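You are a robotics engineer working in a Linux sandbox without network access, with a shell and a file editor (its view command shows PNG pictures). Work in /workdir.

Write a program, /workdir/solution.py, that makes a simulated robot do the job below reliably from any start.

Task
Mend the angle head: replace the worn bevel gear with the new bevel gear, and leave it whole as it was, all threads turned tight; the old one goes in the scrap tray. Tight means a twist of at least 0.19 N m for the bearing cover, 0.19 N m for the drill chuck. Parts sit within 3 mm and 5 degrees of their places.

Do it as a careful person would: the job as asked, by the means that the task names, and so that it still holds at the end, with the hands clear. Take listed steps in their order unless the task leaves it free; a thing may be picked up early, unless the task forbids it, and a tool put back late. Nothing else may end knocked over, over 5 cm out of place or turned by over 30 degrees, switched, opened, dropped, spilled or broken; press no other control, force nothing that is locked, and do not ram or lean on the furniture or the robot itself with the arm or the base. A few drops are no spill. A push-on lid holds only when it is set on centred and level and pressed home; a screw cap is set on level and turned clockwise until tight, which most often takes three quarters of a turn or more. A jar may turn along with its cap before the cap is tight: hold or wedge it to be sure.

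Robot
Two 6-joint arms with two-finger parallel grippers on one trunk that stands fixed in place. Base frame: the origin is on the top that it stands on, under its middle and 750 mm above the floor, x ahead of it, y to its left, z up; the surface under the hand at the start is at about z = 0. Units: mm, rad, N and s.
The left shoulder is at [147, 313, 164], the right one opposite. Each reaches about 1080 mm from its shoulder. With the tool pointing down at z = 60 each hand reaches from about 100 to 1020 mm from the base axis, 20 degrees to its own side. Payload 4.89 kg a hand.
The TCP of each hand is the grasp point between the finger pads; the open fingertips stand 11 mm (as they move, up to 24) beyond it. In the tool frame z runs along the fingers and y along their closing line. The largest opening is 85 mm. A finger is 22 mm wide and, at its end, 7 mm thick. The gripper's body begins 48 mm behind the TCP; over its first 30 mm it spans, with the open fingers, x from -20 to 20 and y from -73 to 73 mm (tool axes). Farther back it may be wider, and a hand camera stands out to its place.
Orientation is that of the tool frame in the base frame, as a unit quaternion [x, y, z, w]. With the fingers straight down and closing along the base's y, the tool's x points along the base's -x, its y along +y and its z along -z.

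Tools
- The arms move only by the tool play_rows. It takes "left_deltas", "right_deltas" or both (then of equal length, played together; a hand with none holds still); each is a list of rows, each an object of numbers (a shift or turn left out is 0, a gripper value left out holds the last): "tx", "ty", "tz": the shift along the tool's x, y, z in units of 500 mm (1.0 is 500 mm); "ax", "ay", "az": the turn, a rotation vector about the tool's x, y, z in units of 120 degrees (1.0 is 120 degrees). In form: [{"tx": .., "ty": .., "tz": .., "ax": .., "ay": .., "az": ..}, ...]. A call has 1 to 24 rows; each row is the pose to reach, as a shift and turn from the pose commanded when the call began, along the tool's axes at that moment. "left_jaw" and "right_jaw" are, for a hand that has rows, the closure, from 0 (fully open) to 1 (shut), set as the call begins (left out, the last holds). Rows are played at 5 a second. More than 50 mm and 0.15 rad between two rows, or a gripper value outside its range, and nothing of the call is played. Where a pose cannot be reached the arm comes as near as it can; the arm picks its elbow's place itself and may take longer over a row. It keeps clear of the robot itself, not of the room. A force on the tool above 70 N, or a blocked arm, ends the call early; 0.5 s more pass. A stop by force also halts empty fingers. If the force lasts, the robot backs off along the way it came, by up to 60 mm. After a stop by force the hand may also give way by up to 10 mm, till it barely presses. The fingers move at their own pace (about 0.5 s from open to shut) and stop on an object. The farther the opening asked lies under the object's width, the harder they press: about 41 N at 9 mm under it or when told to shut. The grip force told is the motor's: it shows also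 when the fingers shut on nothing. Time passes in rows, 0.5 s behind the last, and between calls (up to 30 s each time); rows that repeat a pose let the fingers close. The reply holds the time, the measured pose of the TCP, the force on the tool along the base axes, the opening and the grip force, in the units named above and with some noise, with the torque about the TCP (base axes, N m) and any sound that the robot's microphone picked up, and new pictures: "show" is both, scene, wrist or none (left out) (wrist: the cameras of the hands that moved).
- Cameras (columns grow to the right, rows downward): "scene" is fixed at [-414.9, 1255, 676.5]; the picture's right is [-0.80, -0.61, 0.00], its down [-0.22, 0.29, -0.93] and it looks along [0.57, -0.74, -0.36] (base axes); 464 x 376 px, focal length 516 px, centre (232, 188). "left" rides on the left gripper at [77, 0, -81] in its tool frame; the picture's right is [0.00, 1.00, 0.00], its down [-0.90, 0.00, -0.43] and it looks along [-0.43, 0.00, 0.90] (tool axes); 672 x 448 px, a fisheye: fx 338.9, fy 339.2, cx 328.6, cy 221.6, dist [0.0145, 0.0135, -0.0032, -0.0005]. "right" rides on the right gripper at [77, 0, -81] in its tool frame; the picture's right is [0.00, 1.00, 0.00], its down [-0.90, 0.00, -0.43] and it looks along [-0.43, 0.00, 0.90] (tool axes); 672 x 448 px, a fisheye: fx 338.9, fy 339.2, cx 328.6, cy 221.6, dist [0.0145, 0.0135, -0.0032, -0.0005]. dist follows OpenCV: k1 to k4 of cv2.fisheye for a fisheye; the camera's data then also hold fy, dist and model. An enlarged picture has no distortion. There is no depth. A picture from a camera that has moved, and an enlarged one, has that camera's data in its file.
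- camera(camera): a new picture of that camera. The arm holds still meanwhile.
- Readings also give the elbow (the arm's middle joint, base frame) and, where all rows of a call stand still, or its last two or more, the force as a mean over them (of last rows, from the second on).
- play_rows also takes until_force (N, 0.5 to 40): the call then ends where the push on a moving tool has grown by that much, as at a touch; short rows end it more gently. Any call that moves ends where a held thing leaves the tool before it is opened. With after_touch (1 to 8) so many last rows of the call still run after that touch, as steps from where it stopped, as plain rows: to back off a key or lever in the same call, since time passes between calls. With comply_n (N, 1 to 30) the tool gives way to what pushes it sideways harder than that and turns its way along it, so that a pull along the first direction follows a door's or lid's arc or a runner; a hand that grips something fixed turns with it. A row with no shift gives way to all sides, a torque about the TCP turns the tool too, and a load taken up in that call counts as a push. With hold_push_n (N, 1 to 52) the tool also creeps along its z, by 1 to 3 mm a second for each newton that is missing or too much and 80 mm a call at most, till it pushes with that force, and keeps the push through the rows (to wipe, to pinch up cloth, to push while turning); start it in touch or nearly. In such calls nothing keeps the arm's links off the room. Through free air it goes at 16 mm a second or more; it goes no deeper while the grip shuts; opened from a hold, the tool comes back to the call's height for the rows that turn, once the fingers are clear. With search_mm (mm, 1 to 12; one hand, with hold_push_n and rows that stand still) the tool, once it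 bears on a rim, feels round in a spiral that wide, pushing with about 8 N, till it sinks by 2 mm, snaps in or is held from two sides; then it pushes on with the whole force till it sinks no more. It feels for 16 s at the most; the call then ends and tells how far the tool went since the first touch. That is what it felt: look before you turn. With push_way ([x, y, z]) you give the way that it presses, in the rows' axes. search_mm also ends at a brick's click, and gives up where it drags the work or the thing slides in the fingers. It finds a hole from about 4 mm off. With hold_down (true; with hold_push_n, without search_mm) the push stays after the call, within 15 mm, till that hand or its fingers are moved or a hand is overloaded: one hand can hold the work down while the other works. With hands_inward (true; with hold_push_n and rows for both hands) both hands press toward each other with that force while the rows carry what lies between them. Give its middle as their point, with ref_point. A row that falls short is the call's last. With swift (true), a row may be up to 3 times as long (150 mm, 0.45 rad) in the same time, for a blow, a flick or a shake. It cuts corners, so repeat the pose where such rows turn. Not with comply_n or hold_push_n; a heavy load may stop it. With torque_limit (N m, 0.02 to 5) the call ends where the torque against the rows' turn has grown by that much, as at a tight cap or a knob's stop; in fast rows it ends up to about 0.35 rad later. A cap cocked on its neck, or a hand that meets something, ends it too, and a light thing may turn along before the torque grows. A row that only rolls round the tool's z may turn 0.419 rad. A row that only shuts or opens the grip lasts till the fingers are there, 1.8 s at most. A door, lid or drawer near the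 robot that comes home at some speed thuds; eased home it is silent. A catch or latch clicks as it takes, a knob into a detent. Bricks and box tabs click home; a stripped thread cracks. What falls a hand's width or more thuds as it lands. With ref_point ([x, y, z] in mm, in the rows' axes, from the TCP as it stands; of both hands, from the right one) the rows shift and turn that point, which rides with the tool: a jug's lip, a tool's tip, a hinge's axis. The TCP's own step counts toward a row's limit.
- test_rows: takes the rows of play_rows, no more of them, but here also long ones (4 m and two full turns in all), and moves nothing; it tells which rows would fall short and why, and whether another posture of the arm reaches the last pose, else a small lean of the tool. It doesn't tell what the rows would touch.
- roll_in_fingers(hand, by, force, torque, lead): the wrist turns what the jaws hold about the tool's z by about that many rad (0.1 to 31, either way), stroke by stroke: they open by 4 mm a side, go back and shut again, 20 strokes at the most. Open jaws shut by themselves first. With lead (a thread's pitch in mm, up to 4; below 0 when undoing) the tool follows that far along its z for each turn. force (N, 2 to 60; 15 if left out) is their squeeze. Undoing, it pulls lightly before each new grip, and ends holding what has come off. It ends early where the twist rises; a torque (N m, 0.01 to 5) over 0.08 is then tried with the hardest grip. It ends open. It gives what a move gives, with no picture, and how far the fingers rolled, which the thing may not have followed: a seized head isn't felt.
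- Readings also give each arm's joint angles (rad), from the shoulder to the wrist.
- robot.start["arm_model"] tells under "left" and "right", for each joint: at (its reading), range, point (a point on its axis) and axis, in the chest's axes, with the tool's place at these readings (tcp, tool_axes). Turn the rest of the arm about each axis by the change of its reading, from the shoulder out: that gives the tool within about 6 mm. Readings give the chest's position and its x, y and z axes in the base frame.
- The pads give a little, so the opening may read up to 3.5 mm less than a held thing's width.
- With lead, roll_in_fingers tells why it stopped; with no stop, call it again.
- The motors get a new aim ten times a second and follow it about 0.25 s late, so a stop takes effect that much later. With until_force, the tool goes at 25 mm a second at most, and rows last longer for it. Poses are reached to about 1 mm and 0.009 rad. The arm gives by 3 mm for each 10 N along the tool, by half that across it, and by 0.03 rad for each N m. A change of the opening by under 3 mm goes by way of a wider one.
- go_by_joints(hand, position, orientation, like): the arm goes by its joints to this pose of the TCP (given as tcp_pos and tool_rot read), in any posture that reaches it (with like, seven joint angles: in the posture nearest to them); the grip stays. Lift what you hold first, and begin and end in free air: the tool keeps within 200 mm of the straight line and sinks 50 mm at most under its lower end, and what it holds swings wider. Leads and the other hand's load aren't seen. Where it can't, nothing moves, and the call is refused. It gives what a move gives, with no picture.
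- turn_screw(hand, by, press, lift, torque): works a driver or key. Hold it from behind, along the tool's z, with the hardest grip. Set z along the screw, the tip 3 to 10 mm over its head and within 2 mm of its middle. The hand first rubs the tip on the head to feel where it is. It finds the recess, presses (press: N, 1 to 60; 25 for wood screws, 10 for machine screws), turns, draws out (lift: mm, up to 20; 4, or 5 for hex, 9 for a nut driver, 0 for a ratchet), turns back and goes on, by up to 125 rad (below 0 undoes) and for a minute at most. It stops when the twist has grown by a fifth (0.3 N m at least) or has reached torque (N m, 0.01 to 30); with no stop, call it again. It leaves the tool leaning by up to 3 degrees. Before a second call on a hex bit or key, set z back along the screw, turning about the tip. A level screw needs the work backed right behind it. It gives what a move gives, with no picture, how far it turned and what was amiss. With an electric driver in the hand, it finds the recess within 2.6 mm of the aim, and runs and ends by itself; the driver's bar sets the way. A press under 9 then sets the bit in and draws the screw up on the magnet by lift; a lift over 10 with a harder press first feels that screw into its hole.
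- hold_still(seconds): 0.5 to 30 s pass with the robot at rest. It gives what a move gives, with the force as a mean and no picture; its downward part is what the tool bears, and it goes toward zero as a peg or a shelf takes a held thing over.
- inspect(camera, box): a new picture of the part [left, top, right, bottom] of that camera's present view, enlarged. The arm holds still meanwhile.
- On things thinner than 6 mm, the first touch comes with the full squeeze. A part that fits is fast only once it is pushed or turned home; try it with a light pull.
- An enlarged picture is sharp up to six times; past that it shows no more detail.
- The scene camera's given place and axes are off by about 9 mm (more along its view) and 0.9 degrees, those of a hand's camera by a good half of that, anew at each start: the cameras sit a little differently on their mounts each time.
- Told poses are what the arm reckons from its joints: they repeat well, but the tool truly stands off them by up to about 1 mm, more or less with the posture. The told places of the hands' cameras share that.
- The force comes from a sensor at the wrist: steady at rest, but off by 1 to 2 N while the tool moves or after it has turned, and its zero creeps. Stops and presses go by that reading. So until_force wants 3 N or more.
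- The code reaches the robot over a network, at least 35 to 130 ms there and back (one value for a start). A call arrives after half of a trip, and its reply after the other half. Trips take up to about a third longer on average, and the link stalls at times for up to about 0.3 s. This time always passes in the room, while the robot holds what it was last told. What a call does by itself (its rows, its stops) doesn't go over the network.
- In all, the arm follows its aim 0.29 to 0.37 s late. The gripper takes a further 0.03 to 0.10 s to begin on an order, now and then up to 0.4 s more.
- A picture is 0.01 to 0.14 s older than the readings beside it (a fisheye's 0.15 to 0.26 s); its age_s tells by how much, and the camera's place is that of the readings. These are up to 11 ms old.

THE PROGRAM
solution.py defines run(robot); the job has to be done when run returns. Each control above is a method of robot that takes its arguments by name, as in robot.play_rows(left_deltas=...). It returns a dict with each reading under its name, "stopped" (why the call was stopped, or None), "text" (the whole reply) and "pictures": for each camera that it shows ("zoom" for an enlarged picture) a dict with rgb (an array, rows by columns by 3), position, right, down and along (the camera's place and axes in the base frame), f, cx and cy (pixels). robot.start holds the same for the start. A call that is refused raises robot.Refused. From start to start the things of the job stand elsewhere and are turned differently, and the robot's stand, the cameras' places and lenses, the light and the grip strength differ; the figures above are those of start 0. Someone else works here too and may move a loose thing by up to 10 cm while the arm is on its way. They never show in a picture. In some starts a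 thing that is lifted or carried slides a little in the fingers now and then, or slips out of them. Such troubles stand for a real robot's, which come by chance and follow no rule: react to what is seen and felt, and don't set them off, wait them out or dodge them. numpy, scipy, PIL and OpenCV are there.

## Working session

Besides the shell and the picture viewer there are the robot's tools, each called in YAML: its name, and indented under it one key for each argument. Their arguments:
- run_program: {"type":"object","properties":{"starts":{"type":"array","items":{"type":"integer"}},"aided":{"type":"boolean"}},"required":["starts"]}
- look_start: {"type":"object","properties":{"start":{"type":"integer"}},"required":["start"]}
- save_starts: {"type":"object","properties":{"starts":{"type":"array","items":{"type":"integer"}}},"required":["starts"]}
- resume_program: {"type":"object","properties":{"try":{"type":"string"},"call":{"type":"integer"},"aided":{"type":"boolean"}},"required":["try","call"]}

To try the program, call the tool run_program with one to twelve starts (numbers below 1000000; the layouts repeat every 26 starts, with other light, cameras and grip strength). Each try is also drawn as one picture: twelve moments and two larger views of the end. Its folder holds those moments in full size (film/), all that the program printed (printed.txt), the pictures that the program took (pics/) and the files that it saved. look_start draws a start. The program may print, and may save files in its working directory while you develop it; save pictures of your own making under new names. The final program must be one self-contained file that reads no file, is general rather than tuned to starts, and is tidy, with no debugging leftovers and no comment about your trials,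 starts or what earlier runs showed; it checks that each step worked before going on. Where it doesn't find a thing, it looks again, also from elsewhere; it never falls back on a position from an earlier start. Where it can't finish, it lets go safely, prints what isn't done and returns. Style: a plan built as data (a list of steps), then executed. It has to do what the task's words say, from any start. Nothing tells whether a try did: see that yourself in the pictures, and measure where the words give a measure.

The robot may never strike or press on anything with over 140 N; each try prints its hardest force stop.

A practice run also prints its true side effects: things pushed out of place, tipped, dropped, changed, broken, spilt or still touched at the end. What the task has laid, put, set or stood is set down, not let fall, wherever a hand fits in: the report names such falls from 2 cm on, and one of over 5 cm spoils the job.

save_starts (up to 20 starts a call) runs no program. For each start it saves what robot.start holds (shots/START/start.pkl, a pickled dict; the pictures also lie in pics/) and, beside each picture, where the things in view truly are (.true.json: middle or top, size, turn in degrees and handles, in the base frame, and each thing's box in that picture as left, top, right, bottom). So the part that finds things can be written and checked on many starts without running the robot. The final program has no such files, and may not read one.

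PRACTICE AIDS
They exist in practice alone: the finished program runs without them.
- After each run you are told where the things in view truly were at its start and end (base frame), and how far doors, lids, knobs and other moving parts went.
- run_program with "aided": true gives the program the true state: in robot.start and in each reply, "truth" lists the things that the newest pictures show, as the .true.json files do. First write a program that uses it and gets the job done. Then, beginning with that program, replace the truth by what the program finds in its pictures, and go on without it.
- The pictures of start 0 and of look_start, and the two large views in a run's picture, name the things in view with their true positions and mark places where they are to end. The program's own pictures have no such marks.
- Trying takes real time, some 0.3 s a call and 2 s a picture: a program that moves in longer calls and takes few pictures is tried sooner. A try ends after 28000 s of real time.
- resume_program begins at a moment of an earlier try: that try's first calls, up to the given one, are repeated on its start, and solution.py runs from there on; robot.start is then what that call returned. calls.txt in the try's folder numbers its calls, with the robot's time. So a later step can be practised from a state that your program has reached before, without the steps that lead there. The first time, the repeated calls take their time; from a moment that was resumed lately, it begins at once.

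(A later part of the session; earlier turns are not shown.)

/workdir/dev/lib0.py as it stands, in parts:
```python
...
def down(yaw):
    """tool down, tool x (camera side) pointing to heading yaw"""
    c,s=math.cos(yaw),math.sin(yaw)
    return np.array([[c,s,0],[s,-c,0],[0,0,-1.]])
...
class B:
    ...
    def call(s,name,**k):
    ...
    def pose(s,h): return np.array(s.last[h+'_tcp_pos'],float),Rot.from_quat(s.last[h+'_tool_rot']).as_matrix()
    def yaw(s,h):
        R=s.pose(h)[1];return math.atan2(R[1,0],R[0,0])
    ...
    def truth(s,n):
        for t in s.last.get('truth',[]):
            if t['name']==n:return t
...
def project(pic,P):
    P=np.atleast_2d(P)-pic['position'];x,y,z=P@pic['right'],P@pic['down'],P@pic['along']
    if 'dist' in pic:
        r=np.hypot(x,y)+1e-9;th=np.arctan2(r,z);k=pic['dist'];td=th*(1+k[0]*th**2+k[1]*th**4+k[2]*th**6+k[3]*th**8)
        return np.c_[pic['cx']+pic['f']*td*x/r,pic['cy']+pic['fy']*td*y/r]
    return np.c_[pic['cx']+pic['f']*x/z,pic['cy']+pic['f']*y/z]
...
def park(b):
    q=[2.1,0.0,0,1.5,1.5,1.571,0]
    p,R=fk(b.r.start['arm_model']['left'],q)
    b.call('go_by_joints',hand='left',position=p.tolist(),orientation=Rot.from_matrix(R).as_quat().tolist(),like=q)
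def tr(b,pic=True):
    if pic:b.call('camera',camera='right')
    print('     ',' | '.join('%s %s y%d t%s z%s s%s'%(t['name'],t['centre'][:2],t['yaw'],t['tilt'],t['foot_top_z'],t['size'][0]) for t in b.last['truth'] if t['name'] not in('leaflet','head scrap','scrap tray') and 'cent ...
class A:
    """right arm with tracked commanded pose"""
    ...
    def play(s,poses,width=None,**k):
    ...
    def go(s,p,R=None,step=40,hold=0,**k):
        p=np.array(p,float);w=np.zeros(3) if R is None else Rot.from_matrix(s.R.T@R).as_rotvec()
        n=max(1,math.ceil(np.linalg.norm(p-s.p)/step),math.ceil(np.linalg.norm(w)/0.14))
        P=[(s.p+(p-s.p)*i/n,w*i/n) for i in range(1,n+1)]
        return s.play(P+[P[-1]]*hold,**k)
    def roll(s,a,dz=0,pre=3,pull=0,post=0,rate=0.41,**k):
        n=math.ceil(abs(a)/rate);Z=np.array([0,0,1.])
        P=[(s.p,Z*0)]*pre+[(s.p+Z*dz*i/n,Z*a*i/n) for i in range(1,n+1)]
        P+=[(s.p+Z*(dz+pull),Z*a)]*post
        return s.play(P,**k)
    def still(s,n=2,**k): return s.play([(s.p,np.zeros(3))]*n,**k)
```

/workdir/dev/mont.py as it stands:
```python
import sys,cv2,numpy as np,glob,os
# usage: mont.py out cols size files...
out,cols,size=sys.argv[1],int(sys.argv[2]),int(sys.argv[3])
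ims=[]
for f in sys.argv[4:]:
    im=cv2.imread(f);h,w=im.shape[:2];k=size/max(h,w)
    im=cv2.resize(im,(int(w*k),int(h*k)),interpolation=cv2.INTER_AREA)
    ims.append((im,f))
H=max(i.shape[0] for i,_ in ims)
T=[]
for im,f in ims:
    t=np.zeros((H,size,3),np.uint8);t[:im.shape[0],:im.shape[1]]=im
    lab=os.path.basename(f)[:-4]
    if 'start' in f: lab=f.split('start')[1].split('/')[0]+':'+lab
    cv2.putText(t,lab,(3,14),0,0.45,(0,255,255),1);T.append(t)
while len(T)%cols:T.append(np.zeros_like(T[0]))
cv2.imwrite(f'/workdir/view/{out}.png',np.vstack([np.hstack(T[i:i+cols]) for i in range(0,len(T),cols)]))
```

```bash
cd /workdir; cat > dev/pr.sh <<'E'
#!/bin/bash
# print the newest run's log compactly
d=${1:-$(ls -d /workdir/runs/* | tail -1)}
sed 's/new bevel gear \[235.0, 197.0\][^|]*|//; s/play_rows r //; s/ None \[\]//; s/\.0\([],]\)/\1/g; s/, /,/g; s/; the commanded pose now.*//' $d/printed.txt | cut -c1-${2:-200}
E
chmod +x dev/pr.sh; dev/pr.sh
```

```text
go_by_joints l t 4.6 [-304.1,64.7,375] yaw 1.04 F [6.7,-0.7,-4] T [0.09,0.94,-0.07] w 85.2 0.1
t 7.6 [221.3,360.1,189.3] yaw -2.50 F [0.7,2.3,-0.3] T [-0.3,0.14,0.02] w 85.2 0.2
t 9.4 [221.1,360.2,125.5] yaw -2.50 F [0.2,2.3,-0.4] T [-0.3,0.08,0.05] w 85.2 0.1
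t 13.8 [222.1,360.7,126.3] yaw 1.10 F [4.8,9,-6] T [-0.48,0.25,0.05] w 36.4 37.9
       bearing cover [222,360] y-90 t0 z[45,86] s56.0 | drill chuck [222,360] y116 t0 z[89,144] s37.0
t 15.8 [222.1,360.7,126.3] yaw 1.11 F [1.4,3.5,-2] T [-0.44,0.28,0.08] w 46.8 0.1
t 18.3 [221.5,359.7,126] yaw -2.50 F [-0.1,1.8,0] T [-0.25,0.03,0.03] w 46.8 0.1
t 22.5 [222,360.6,126.9] yaw 1.11 F [5.4,8.9,-6.8] T [-0.35,0.35,0.06] w 36.4 25.7
       bearing cover [222,360] y-90 t0 z[45,86] s56.0 | drill chuck [222,360] y-37 t0 z[90,145] s37.0
t 24.5 [222,360.6,126.9] yaw 1.11 F [1.5,4,-2.1] T [-0.53,0.3,0.09] w 46.8 0.1
t 27.1 [221.6,359.5,127.1] yaw -2.50 F [0.4,1.7,-0.9] T [-0.24,0.1,0.02] w 46.8 0.0
t 31.3 [222,360.7,127.9] yaw 1.10 F [5.2,9.6,-6.2] T [-0.56,0.28,0.04] w 36.8 26.2
       bearing cover [222,360] y-90 t0 z[45,86] s56.0 | drill chuck [222,360] y169 t0 z[90,145] s37.0
t 33.3 [222,360.8,127.9] yaw 1.11 F [1.3,3.8,-2] T [-0.5,0.26,0.09] w 47.2 0.0
t 35.9 [221.4,359.9,127.7] yaw -2.50 F [0.4,2,-0.8] T [-0.27,0.09,0.04] w 47.2 0.1
t 40.0 [222,360.7,128.3] yaw 1.11 F [4.9,9.5,-6.7] T [-0.52,0.28,0.06] w 36.8 26.2
       bearing cover [222,360] y-90 t0 z[45,86] s56.0 | drill chuck [222,360] y16 t0 z[91,146] s37.0
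t 42.0 [222,360.7,128.3] yaw 1.11 F [1.2,4.5,-2.1] T [-0.59,0.24,0.09] w 47.2 0.2
t 44.6 [221.2,359.4,128.2] yaw -2.50 F [0.4,2,-0.5] T [-0.27,0.11,0.04] w 47.2 0.0
t 48.8 [222.2,360.8,129.1] yaw 1.10 F [4.9,7.8,-4.7] T [-0.33,0.32,0.05] w 36.8 33.0
       bearing cover [222,360] y-90 t0 z[45,86] s56.0 | drill chuck [222,360] y-138 t0 z[92,147] s37.0
t 50.8 [222.2,360.8,129.1] yaw 1.11 F [1.5,4.2,-2] T [-0.55,0.3,0.07] w 47.2 0.0
t 53.3 [221.4,359.8,129] yaw -2.50 F [0.1,1.7,-1] T [-0.24,0.05,0.01] w 47.2 0.2
t 57.5 [221.9,360.5,129.7] yaw 1.10 F [4.6,8.7,-4.5] T [-0.44,0.27,0.02] w 36.8 26.0
       bearing cover [222,360] y-90 t0 z[45,86] s56.0 | drill chuck [222,360] y69 t0 z[92,147] s37.0
t 59.5 [221.9,360.5,129.7] yaw 1.10 F [1.2,4.2,-1.9] T [-0.57,0.25,0.07] w 47.2 0.1
t 62.1 [221.3,359.3,129.1] yaw -2.50 F [0.5,1.2,-1.1] T [-0.16,0.1,0.03] w 47.2 0.0
t 66.3 [221.8,360.6,130.8] yaw 1.11 F [2.8,8.3,-4] T [-0.45,0.06,0.1] w 36.4 25.6
       bearing cover [222,360] y-90 t0 z[45,86] s56.0 | drill chuck [222,360] y-84 t0 z[94,149] s37.0
t 68.3 [221.8,360.6,131.1] yaw 1.11 F [1,3.6,-2.1] T [-0.46,0.24,0.06] w 46.8 0.0
t 70.9 [221.6,359.8,130.2] yaw -2.50 F [0.6,2.3,-0.6] T [-0.32,0.13,0.04] w 46.8 0.0
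t 75.1 [222,359.8,131.7] yaw 1.10 F [1.7,3.9,-4] T [-0.49,0.32,0.08] w 36.4 25.4
       bearing cover [222,360] y-90 t0 z[45,86] s56.0 | drill chuck [222,360] y122 t0 z[94,149] s37.0
t 76.9 [221.7,359.9,132.8] yaw 1.10 F [1,4,-2.7] T [-0.52,0.24,0.09] w 46.8 0.1
t 79.4 [221.8,360,130.7] yaw -2.50 F [-0.2,1.7,-0.8] T [-0.23,0.01,0.03] w 46.8 0.0
t 83.6 [221.7,360.2,132.4] yaw 1.10 F [1.3,4.4,-4.6] T [-0.59,0.26,0.09] w 36.8 29.4
       bearing cover [222,360] y-90 t0 z[45,86] s56.0 | drill chuck [222,360] y-33 t0 z[94,149] s37.0
t 85.2 [221.8,360.1,133.5] yaw 1.10 F [1.5,4.1,-2.5] T [-0.54,0.3,0.1] w 47.2 0.1
t 87.8 [221.8,360.4,131.6] yaw -2.50 F [-0.1,1.3,-0.9] T [-0.16,0.03,0.01] w 47.2 0.1
t 90.0 [221.7,360.2,131.2] yaw -1.57 F [1.1,3.8,-1.7] T [-0.52,0.24,0.08] w 47.2 0.0
t 91.8 [221.8,360.2,131.3] yaw -1.57 F [1.1,3.5,-0.7] T [-0.5,0.19,0.07] w 36.4 36.4
t 94.6 [221.3,359.8,151.1] yaw -1.57 F [-0.6,0.2,-2.8] T [0.01,-0.09,-0.01] w 36.4 36.6
       bearing cover [222,360] y-90 t0 z[45,86] s56.0 | drill chuck [222,360] y-35 t0 z[113,168] s37.0
t 96.8 [293,189.6,151.3] yaw -1.57 F [0,0.3,-0.2] T [-0.01,-0.02,0] w 27.2 0.1 stopped in row 7 (right hand): the held thing left the tool; the commanded pose is now the measured one []
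t 98.3 [328.8,101.3,48.2] yaw -1.57 F [0,0.7,0.2] T [-0.09,-0.01,0.01] w 27.2 0.0
t 100.7 [328.6,101.6,32.7] yaw -1.57 F [0.4,-0.5,-0.5] T [0.05,0.06,0] w 27.2 0.1
t 102.3 [328.6,101.6,32.5] yaw -1.57 F [0.8,-0.7,-0.1] T [0.09,0.11,0.01] w 60.0 0.2
t 103.7 [328.5,101.4,149.6] yaw -1.57 F [0.2,-1.1,-0.8] T [0.16,0.02,-0.02] w 60.0 0.0
t 106.0 [220.1,361.5,149.7] yaw -2.50 F [-0.7,-3.2,1] T [0.44,-0.15,-0.06] w 60.0 0.0
t 107.8 [221.4,361.4,87.3] yaw -2.50 F [-1.1,-3,1.6] T [0.4,-0.22,-0.05] w 60.0 0.0
t 112.0 [221.4,359.8,88.5] yaw 1.09 F [1.4,-7.2,-1.6] T [-0.01,0.16,-0.02] w 40.0 41.5
      new bevel gear [237,190] y-128 t0 z[0,23] s41.0 | bearing cover [222,360] y116 t0 z[46,87] s56.0 | drill chuck [212,251] y-96 t90 z[-8,45] s37.0
t 114.0 [221.3,359.7,88.5] yaw 1.09 F [1,0.6,-1.1] T [-0.08,0.16,0.03] w 52.0 0.0
t 116.6 [221,361.6,87.8] yaw -2.51 F [0.1,-3.3,0.2] T [0.45,-0.02,-0.04] w 52.0 0.0
t 120.8 [221.8,360,88.9] yaw 1.09 F [1.2,-6.1,-3.1] T [-0.09,0.16,-0.03] w 39.6 16.5
      new bevel gear [237,190] y-128 t0 z[0,23] s41.0 | bearing cover [222,360] y-38 t0 z[47,88] s56.0 | drill chuck [212,251] y-96 t90 z[-8,45] s37.0
t 122.7 [221.8,360,88.9] yaw 1.09 F [1.1,0.4,-0.7] T [-0.05,0.16,0.01] w 52.0 0.0
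t 125.3 [221,361.1,89.4] yaw -2.51 F [-0.4,-2.2,0.4] T [0.28,-0.11,-0.05] w 52.0 0.0
t 129.5 [221.7,359.8,90.2] yaw 1.09 F [1.4,-6.5,-3.8] T [-0.09,0.25,-0.02] w 39.6 20.1
      new bevel gear [237,190] y-128 t0 z[0,23] s41.0 | bearing cover [222,360] y166 t0 z[48,89] s56.0 | drill chuck [212,251] y-96 t90 z[-8,45] s37.0
t 131.5 [221.7,359.7,90.2] yaw 1.09 F [0.7,0.2,-0.8] T [-0.04,0.1,0.02] w 52.0 0.1
t 134.1 [221.1,361.7,89.9] yaw -2.51 F [-0.6,-2.4,0.9] T [0.31,-0.15,-0.04] w 52.0 0.0
t 138.2 [221.1,358.9,90.9] yaw 1.10 F [2.1,-8.1,-2.6] T [0.04,0.24,-0.02] w 39.6 19.3
      new bevel gear [237,190] y-128 t0 z[0,23] s41.0 | bearing cover [222,360] y9 t0 z[48,90] s56.0 | drill chuck [212,251] y-96 t90 z[-8,45] s37.0
t 140.7 [221.1,358.8,90.9] yaw 1.10 F [0.7,-0.4,-1.2] T [0.05,0.11,0.01] w 52.0 0.1
t 143.4 [220.9,361,90.5] yaw -2.51 F [-0.5,-2.2,0.9] T [0.29,-0.11,-0.04] w 52.0 0.1
t 147.6 [221.7,359.9,91.6] yaw 1.09 F [1.1,-3.7,-4.4] T [0.01,0.16,-0.04] w 40.0 21.0
      new bevel gear [237,190] y-128 t0 z[0,23] s41.0 | bearing cover [222,360] y-146 t0 z[49,91] s56.0 | drill chuck [212,251] y-96 t90 z[-8,45] s37.0
t 149.6 [221.7,359.9,91.6] yaw 1.09 F [0.6,0.2,-1.1] T [-0.04,0.1,0] w 52.4 0.1
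t 152.2 [220.7,361.5,91.4] yaw -2.51 F [-0.7,-2.5,1.2] T [0.34,-0.13,-0.05] w 52.4 0.1
t 156.4 [221.6,360.9,94] yaw 1.11 F [1,-3.4,-1.3] T [-0.06,0.11,0] w 40.4 20.6
      new bevel gear [237,190] y-128 t0 z[0,23] s41.0 | bearing cover [222,361] y60 t1 z[51,93] s56.0 | drill chuck [212,251] y-96 t90 z[-8,45] s37.0
t 157.9 [221.6,361.3,94.2] yaw 1.10 F [1,-0.1,-0.4] T [0.01,0.15,0.01] w 52.4 0.1
t 160.5 [221.2,361.5,92.8] yaw -2.51 F [-0.7,-2.3,0.4] T [0.29,-0.14,-0.03] w 52.4 0.1
t 164.7 [221.6,360.7,95.1] yaw 1.11 F [2,-2.5,-2.2] T [-0.03,0.19,0.01] w 40.4 20.7
      new bevel gear [237,190] y-128 t0 z[0,23] s41.0 | bearing cover [222,361] y-92 t1 z[51,94] s56.0 | drill chuck [212,251] y-96 t90 z[-8,45] s37.0
t 166.3 [221.4,361.5,95] yaw 1.10 F [0.6,0.2,-0.9] T [-0.05,0.1,0.01] w 52.4 0.1
t 168.8 [221.4,361.9,93.4] yaw -2.50 F [-0.3,-2.6,0.4] T [0.36,-0.1,-0.04] w 52.4 0.0
t 171.0 [221.1,361.8,93.1] yaw -1.57 F [0.1,-0.8,-0.2] T [0.09,0.01,0] w 52.4 0.0
t 172.8 [221.5,361.9,93.3] yaw -1.57 F [0.6,-1,-0.2] T [0.13,0.03,0] w 40.4 42.3
t 176.8 [221,361.5,153] yaw -1.57 F [0.2,0.4,-1.5] T [-0.01,0.01,-0.01] w 40.4 42.9
      new bevel gear [237,190] y-128 t0 z[0,23] s41.0 | ball bearing [222,360] y-58 t0 z[69,81] s30.0 | bearing cover [221,360] y-90 t0 z[109,151] s56.0 | drill chuck [212,251] y-96 t90 z[-8,45] s37.0
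t 180.0 [128.8,131.3,154] yaw -1.57 F [0.2,0.2,-1.5] T [-0.03,0.03,0] w 40.4 42.3
t 181.4 [129.1,131.2,55.1] yaw -1.57 F [0.3,0.6,-0.3] T [-0.08,0.04,0.01] w 40.4 42.2
t 183.8 [129,131.4,43.9] yaw -1.57 F [-0.5,-0.4,0.5] T [0.07,-0.08,0.01] w 40.4 42.6 stopped in row 8 (right hand): the force on the tool changed by as much as was asked
t 185.6 [129,131.4,43.8] yaw -1.57 F [-0.1,-0.8,-0.3] T [0.12,-0.01,-0.01] w 85.2 0.0
t 187.8 [129.6,130.5,149.7] yaw -1.57 F [-0.1,-0.2,0] T [0.02,-0.01,-0.02] w 85.2 0.0
t 190.0 [222,360.5,148.5] yaw -1.57 F [0,-0.9,-0.4] T [0.12,-0.02,0] w 85.2 0.1
t 192.1 [221.6,310.6,89.5] yaw -1.57 F [1.2,-1.1,1.1] T [0.09,0.14,0.11] w 85.2 0.0
      new bevel gear [237,190] y-128 t0 z[0,23] s41.0 | ball bearing [222,360] y-58 t0 z[69,81] s30.0 | bearing cover [129,129] y-90 t0 z[0,41] s56.0 | drill chuck [212,251] y-96 t90 z[-8,45] s37.0 | 
```

```bash
cd /workdir; python3 dev/mont.py a 3 600 $(ls runs/010_start1/pics/*zoom.png | tail -2) $(ls runs/010_start1/pics/*right.png | tail -3 | head -1)
```

```text
(no output)
```

View /workdir/view/a.png

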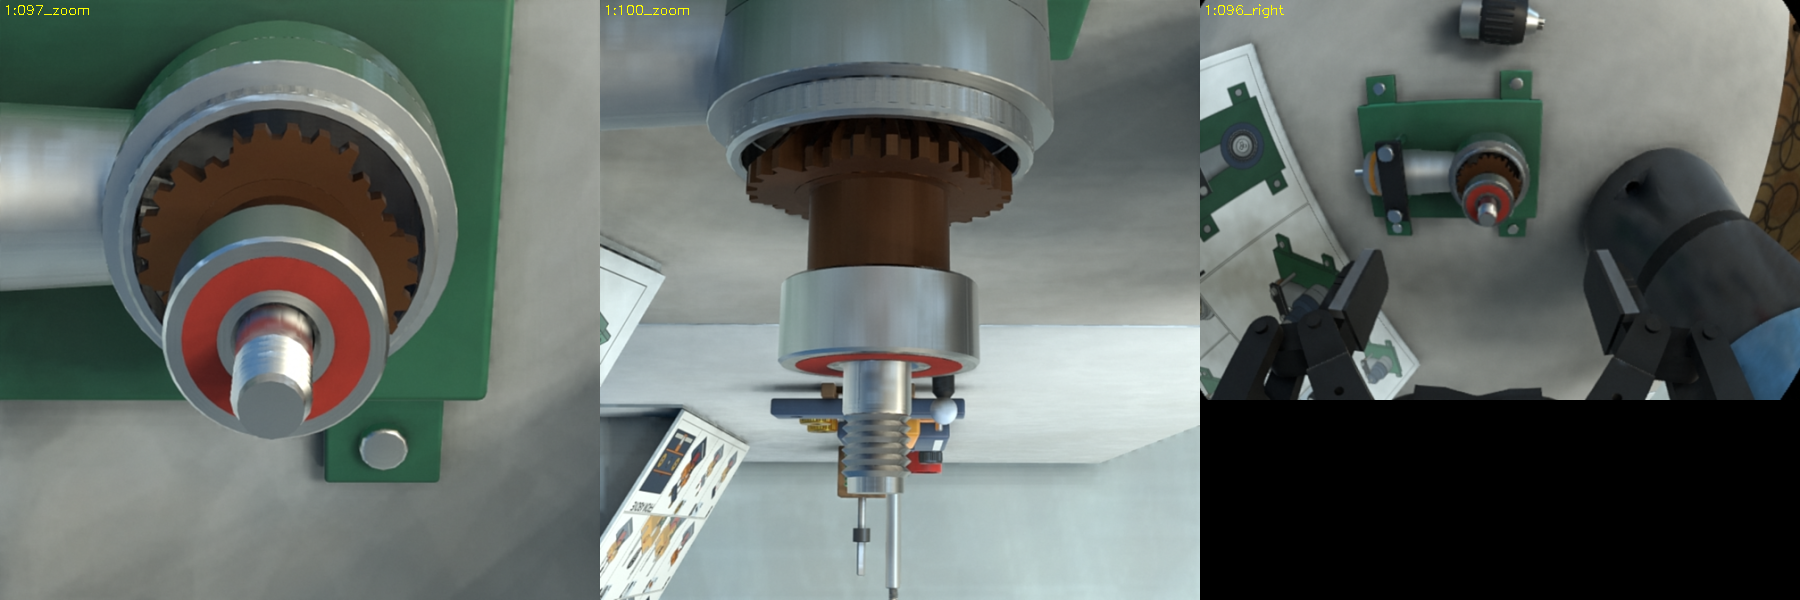

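```bash
cd /workdir; cat > dev/util.py <<'E'
import json,cv2,numpy as np
def load(f):
    d=json.load(open(f[:-4]+'.json'))
    for k in ('position','right','down','along','dist'):
        if k in d:d[k]=np.array(d[k],float)
    d['rgb']=np.ascontiguousarray(cv2.imread(f)[...,::-1]);return d
E
cat > dev/rect.py <<'E'
import sys;sys.path.insert(0,'dev')
from util import *;from lib0 import project
def rect(f,x,y,z0,z1,k=11,hw=32):
    p=load(f);xs=np.arange(-hw*k,hw*k)/k;zs=z1-np.arange((z1-z0)*k)/k
    X,Z=np.meshgrid(xs,zs);uv=project(p,np.c_[X.ravel()+x,np.full(X.size,y),Z.ravel()]).reshape(*X.shape,2).astype('f4')
    im=cv2.remap(p['rgb'],uv[...,0],uv[...,1],cv2.INTER_LINEAR)[...,::-1]
    im=(255*(im/255)**0.65).astype('u1').copy()
    for z in range(z0,z1,5):
        v=int((z1-z)*k);cv2.putText(im,str(z),(0,v),0,0.4,(0,255,255))
        for xx in range(-30,31,5):cv2.circle(im,(int((xx+hw)*k),v),1,(0,255,255),-1)
    return im
cv2.imwrite('view/a.png',np.hstack([rect('runs/007_start1/pics/008_zoom.png',222,360,80,150,hw=24),rect('runs/007_start1/pics/010_zoom.png',222,360,25,95),rect('runs/010_start1/pics/100_zoom.png',222,360,35,105)]))
E
python3 dev/rect.py
```

```text
(no output)
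```

View /workdir/view/a.png

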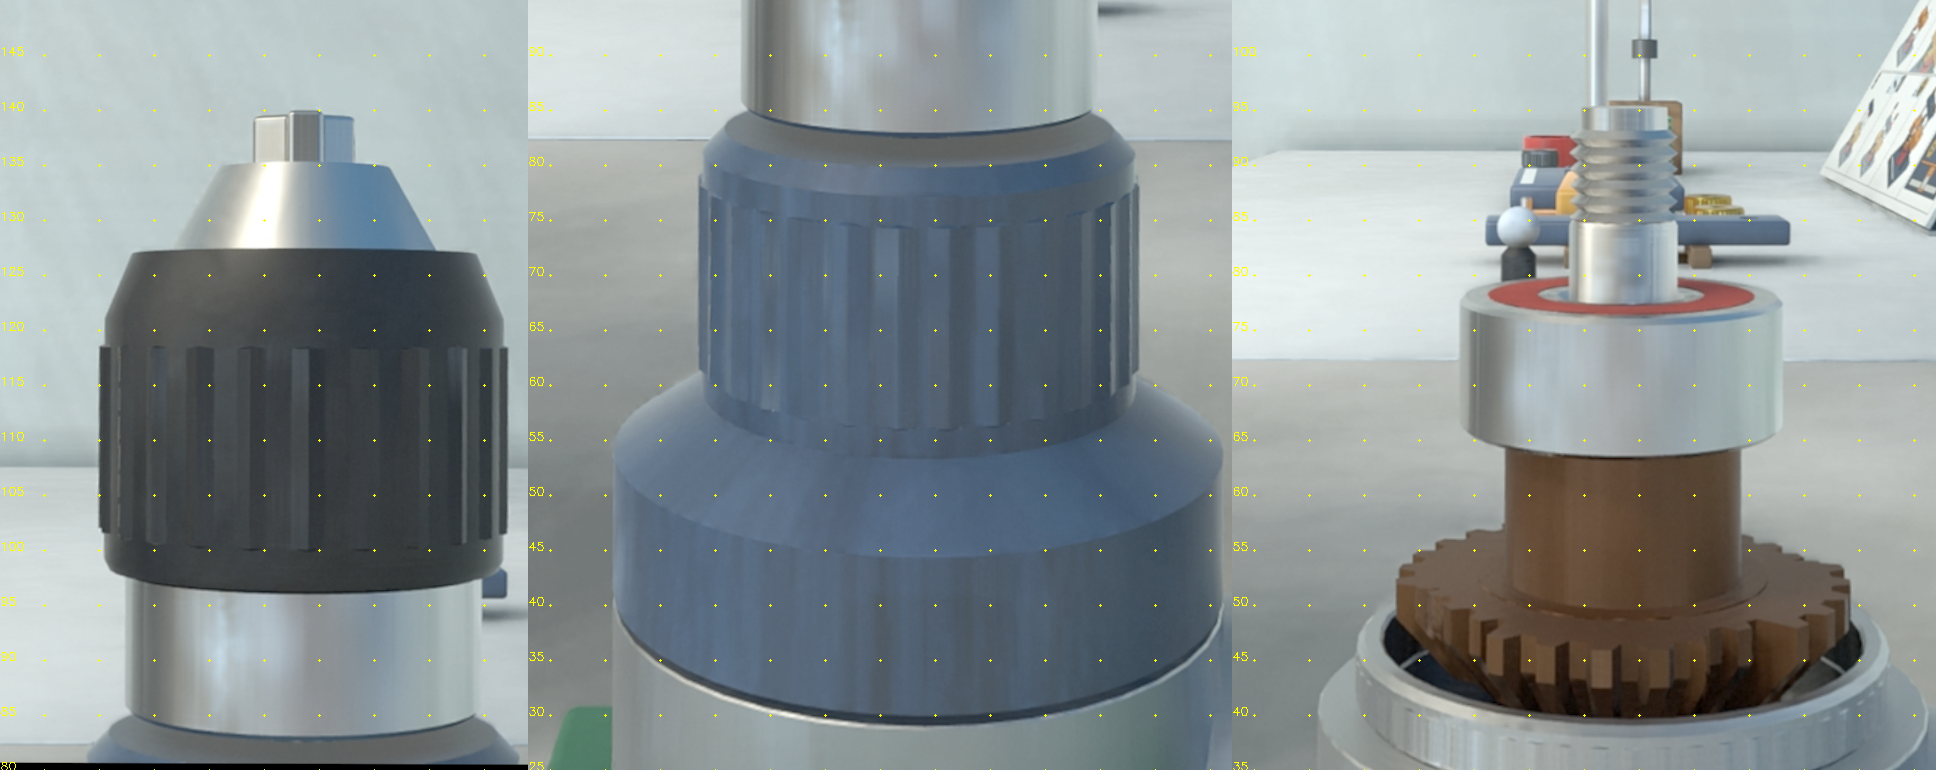

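```bash
cd /workdir; cat > dev/e6.py <<'E'
def run(robot):
    b=B(robot);h='right'
    x,y=b.truth('drill chuck')['centre'][:2]
    tray=np.array(b.truth('head scrap')['top'][:2]);gear=np.array(b.truth('new bevel gear')['centre'][:2])
    park(b);a=A(b)
    def st(hd,t=0): return down(hd)@Rot.from_rotvec([0,-t,0]).as_matrix()
    def shot(tag,P,half):
        p,R=b.pose(h);pic=dict(robot.start['pictures'][h]);p0,R0=np.array(robot.start[h+'_tcp_pos']),Rot.from_quat(robot.start[h+'_tool_rot']).as_matrix()
        M=R@R0.T
        pic['position']=p+M@(pic['position']-p0)
        for k in('right','down','along'):pic[k]=M@pic[k]
        u=project(pic,np.array(P,float))[0];r=half*pic['f']/np.linalg.norm(np.array(P)-pic['position'])
        box=[int(max(0,u[0]-r)),int(max(0,u[1]-r)),int(min(672,u[0]+r)),int(min(448,u[1]+r))]
        keep(tag,b.call('inspect',camera=h,box=box),'zoom')
    n=[0]
    def keep(tag,r,k):
        n[0]+=1;d=dict(r['pictures'][k]);d['tcp']=b.pose(h);d['truth']=r.get('truth');d['keys']=[k for k in r];d['width']=b.last['right_width']
        pickle.dump(d,open('%02d_%s.pkl'%(n[0],tag),'wb'))
    def wide(tag):keep(tag,b.call('camera',camera=h),h)
    def settle(p):
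        for i in range(3):
            e=np.array(p)-b.pose(h)[0]
            if np.hypot(*e[:2])<0.35:break
            a.p=a.p-0.6*e;a.go(p,hold=1)
    a.go([310,70,390],st(math.pi,-0.44));wide('over')
    a.go([310,260,360],st(math.pi,-0.44));wide('over')
    a.go([240,350,260],st(-1.7,0.1));wide('over');shot('head',[x,y,95],70)
    a.go([x+20,y-70,185],st(-2.3,0.25));shot('head',[x,y,105],55)
    a.go([x+10,y-70,185],st(-0.5,0.1));shot('head',[x,y,105],55)
    a.go([x,y-70,130],st(-1.6,0.6));shot('head',[x,y,95],60)
    a.go([x,y-70,140],st(-1.57))
    a.go([x,y,140],step=15);shot('head',[x,y,116],40)
    cand=[np.array([u,v]) for u in range(130,300,10) for v in range(0,int(y)-120,10)]
    cand=[c for c in cand if np.linalg.norm(c-tray)>125 and np.linalg.norm(c-gear)>75 and np.linalg.norm(c-[60,420])>160 and np.linalg.norm(c)>170]
    cand.sort(key=lambda c:np.linalg.norm(c-[x,y]));spots=[]
    for c in cand:
        if all(np.linalg.norm(c-s)>80 for s in spots):spots.append(c)
    Y0=-2.5;S=3.55;ax=np.array([x,y],float)
    def recentre(p0,p1,ang):
        c,s=math.cos(ang),math.sin(ang);M=np.array([[c,-s],[s,c]])
        est=np.linalg.solve(np.eye(2)-M,p1[:2]-M@p0[:2]);ax[:]+=0.7*(est-ax);print('   axis',est.round(2),ax.round(2))
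    def undo(z,pitch,dia):
        a.go([*ax,z],st(Y0),step=15,width=dia+14);settle([*ax,z])
        a.still(3,width=dia-12)
        for i in range(3):a.roll(-0.02,pre=0,post=3)
        for i in range(12):
            p0=b.pose(h)[0];s=S-0.06*(i==0)
            a.roll(-s,pitch*S/6.283,pre=3,pull=3.5,post=3,width=dia-7);p1=b.pose(h)[0];tr(b,False)
            if p1[2]-p0[2]-pitch*S/6.283>2.2:break
            recentre(p0,p1,s);z+=pitch*S/6.283
            a.still(1,width=dia+9)
            Z=np.array([0,0,1.]);a.play([(np.array([*ax,z]),Z*S*k/9) for k in range(1,10)])
            a.p+=0.5*(b.pose(h)[0]-a.p)
        a.still(2,width=dia-12)
    def away(name,tcpz,spot,floor=0,dia=40):
        a.go([*a.p[:2],103+tcpz],step=5,until_force=15)
        r=a.go([x,y-115,103+tcpz],st(-1.57));shot('hand_'+name[-4:],b.pose(h)[0]-[0,0,15],42);tr(b,False)
        r2=a.go([*spot,103+tcpz]);r3=a.go([*spot,floor+tcpz+10])
        if r['stopped'] or r2['stopped'] or r3['stopped']:wide('lost');raise SystemExit
        a.go([*spot,floor+tcpz-5],step=2,until_force=4)
        a.still(1,width=dia+12);a.go([*spot,140]);tr(b,False)
    def take(z,dia):
        a.go([*ax,140],st(-1.57),width=dia+14);shot('stack',[x,y,70],45);a.go([*ax,z],step=15);settle([*ax,z]);a.still(1,width=dia-12)
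    def fetch(name,tcpz,dia,hd):
        b.call('camera',camera='scene');p=np.array(b.truth(name)['centre'][:2])
        a.go([*p,140],st(-1.57),width=85);a.go([*p,100]);shot('table_'+name[-4:],[*p,15],45);p=np.array(b.truth(name)['centre'][:2])
        a.go([*p,tcpz],step=15,width=dia+14);settle([*p,tcpz]);a.still(1,width=dia-12)
        a.go([*p,103+tcpz]);a.go([x,y-100,103+tcpz],st(hd));a.go([*ax,103+tcpz],step=20)
        if b.last['right_grip_force']<5 or b.last['right_width']<dia-5:wide('lost');raise SystemExit
        settle([*ax,103+tcpz]);shot('hand_'+name[-4:],b.pose(h)[0]-[0,0,15],42);tr(b,False)
    def puton(z):
        a.go([*a.p[:2],z-4],step=3,until_force=10);tr(b,False)
        if b.pose(h)[0][2]>z+8:
            r=a.still(3,hold_push_n=8,search_mm=4);print(r['text'][-300:]);tr(b,False)
            a.go([*a.p[:2],z-4],step=3,until_force=10);tr(b,False)
    def doup(pitch,dia):
        z=b.pose(h)[0][2];Z=np.array([0,0,1.])
        for i in range(12):
            a.still(1,width=dia+9)
            y0=b.yaw(h);y0=y0-6.283*(y0>1.5);n=max(1,math.ceil(abs(Y0+S-y0)/0.41))
            a.play([(np.array([*ax,z]),-Z*(Y0+S-y0)*k/n) for k in range(1,n+1)]);a.p+=0.5*(b.pose(h)[0]-a.p)
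            p0=b.pose(h)[0]
            r=a.roll(S,-pitch*S/6.283-1,pre=3,width=dia-4,torque_limit=0.2);tr(b,False)
            if r['stopped']:break
            recentre(p0,b.pose(h)[0],-S);z-=pitch*S/6.283
        a.still(1,width=dia+9);a.go([*ax,z],st(-1.0));a.still(3);a.still(3,width=dia-12)
        for i in range(1):r=a.roll(0.4,pre=0,rate=0.02,torque_limit=0.3);a.still(3);tr(b,False)
        a.still(1,width=dia+14)
    try:
        undo(126,1.0,37);away('drill chuck',37,spots[2])
        a.go([*ax,140],st(-1.57),width=56);shot('stack',[x,y,70],45)
        undo(88,1.5,41);away('bearing cover',42.5,spots[1])
        take(95,30);away('ball bearing',26,spots[0],dia=30)
        take(82.5,22);away('worn bevel gear',36.5,tray,4,dia=22);wide('tray')
        a.go([310,200,360],st(math.pi,-0.44));wide('over2')
        a.go([*ax,140],st(-1.57),width=85);shot('stack',[x,y,60],45)
        fetch('new bevel gear',36.5,22,-1.57);puton(82.5)
        for s in (0.1,-0.2,0.1):a.roll(s,pre=0,rate=0.05,post=2);tr(b,False)
        a.still(1,width=36);a.go([*ax,140],step=20);shot('stack',[x,y,70],45);tr(b,False)
        fetch('ball bearing',26,30,-1.57);puton(95);a.still(1,width=44);a.go([*ax,140],step=20)
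        fetch('bearing cover',42.5,41,Y0+S);puton(92.5);doup(1.5,41);a.go([*ax,140],step=20)
        fetch('drill chuck',37,37,Y0+S);puton(130);doup(1.0,37);a.go([*ax,142],st(-1.57),width=85);a.go([x,y-100,150]);tr(b)
    except SystemExit: pass
E
cat dev/lib0.py dev/e6.py > solution.py
```

```text
(no output)
```

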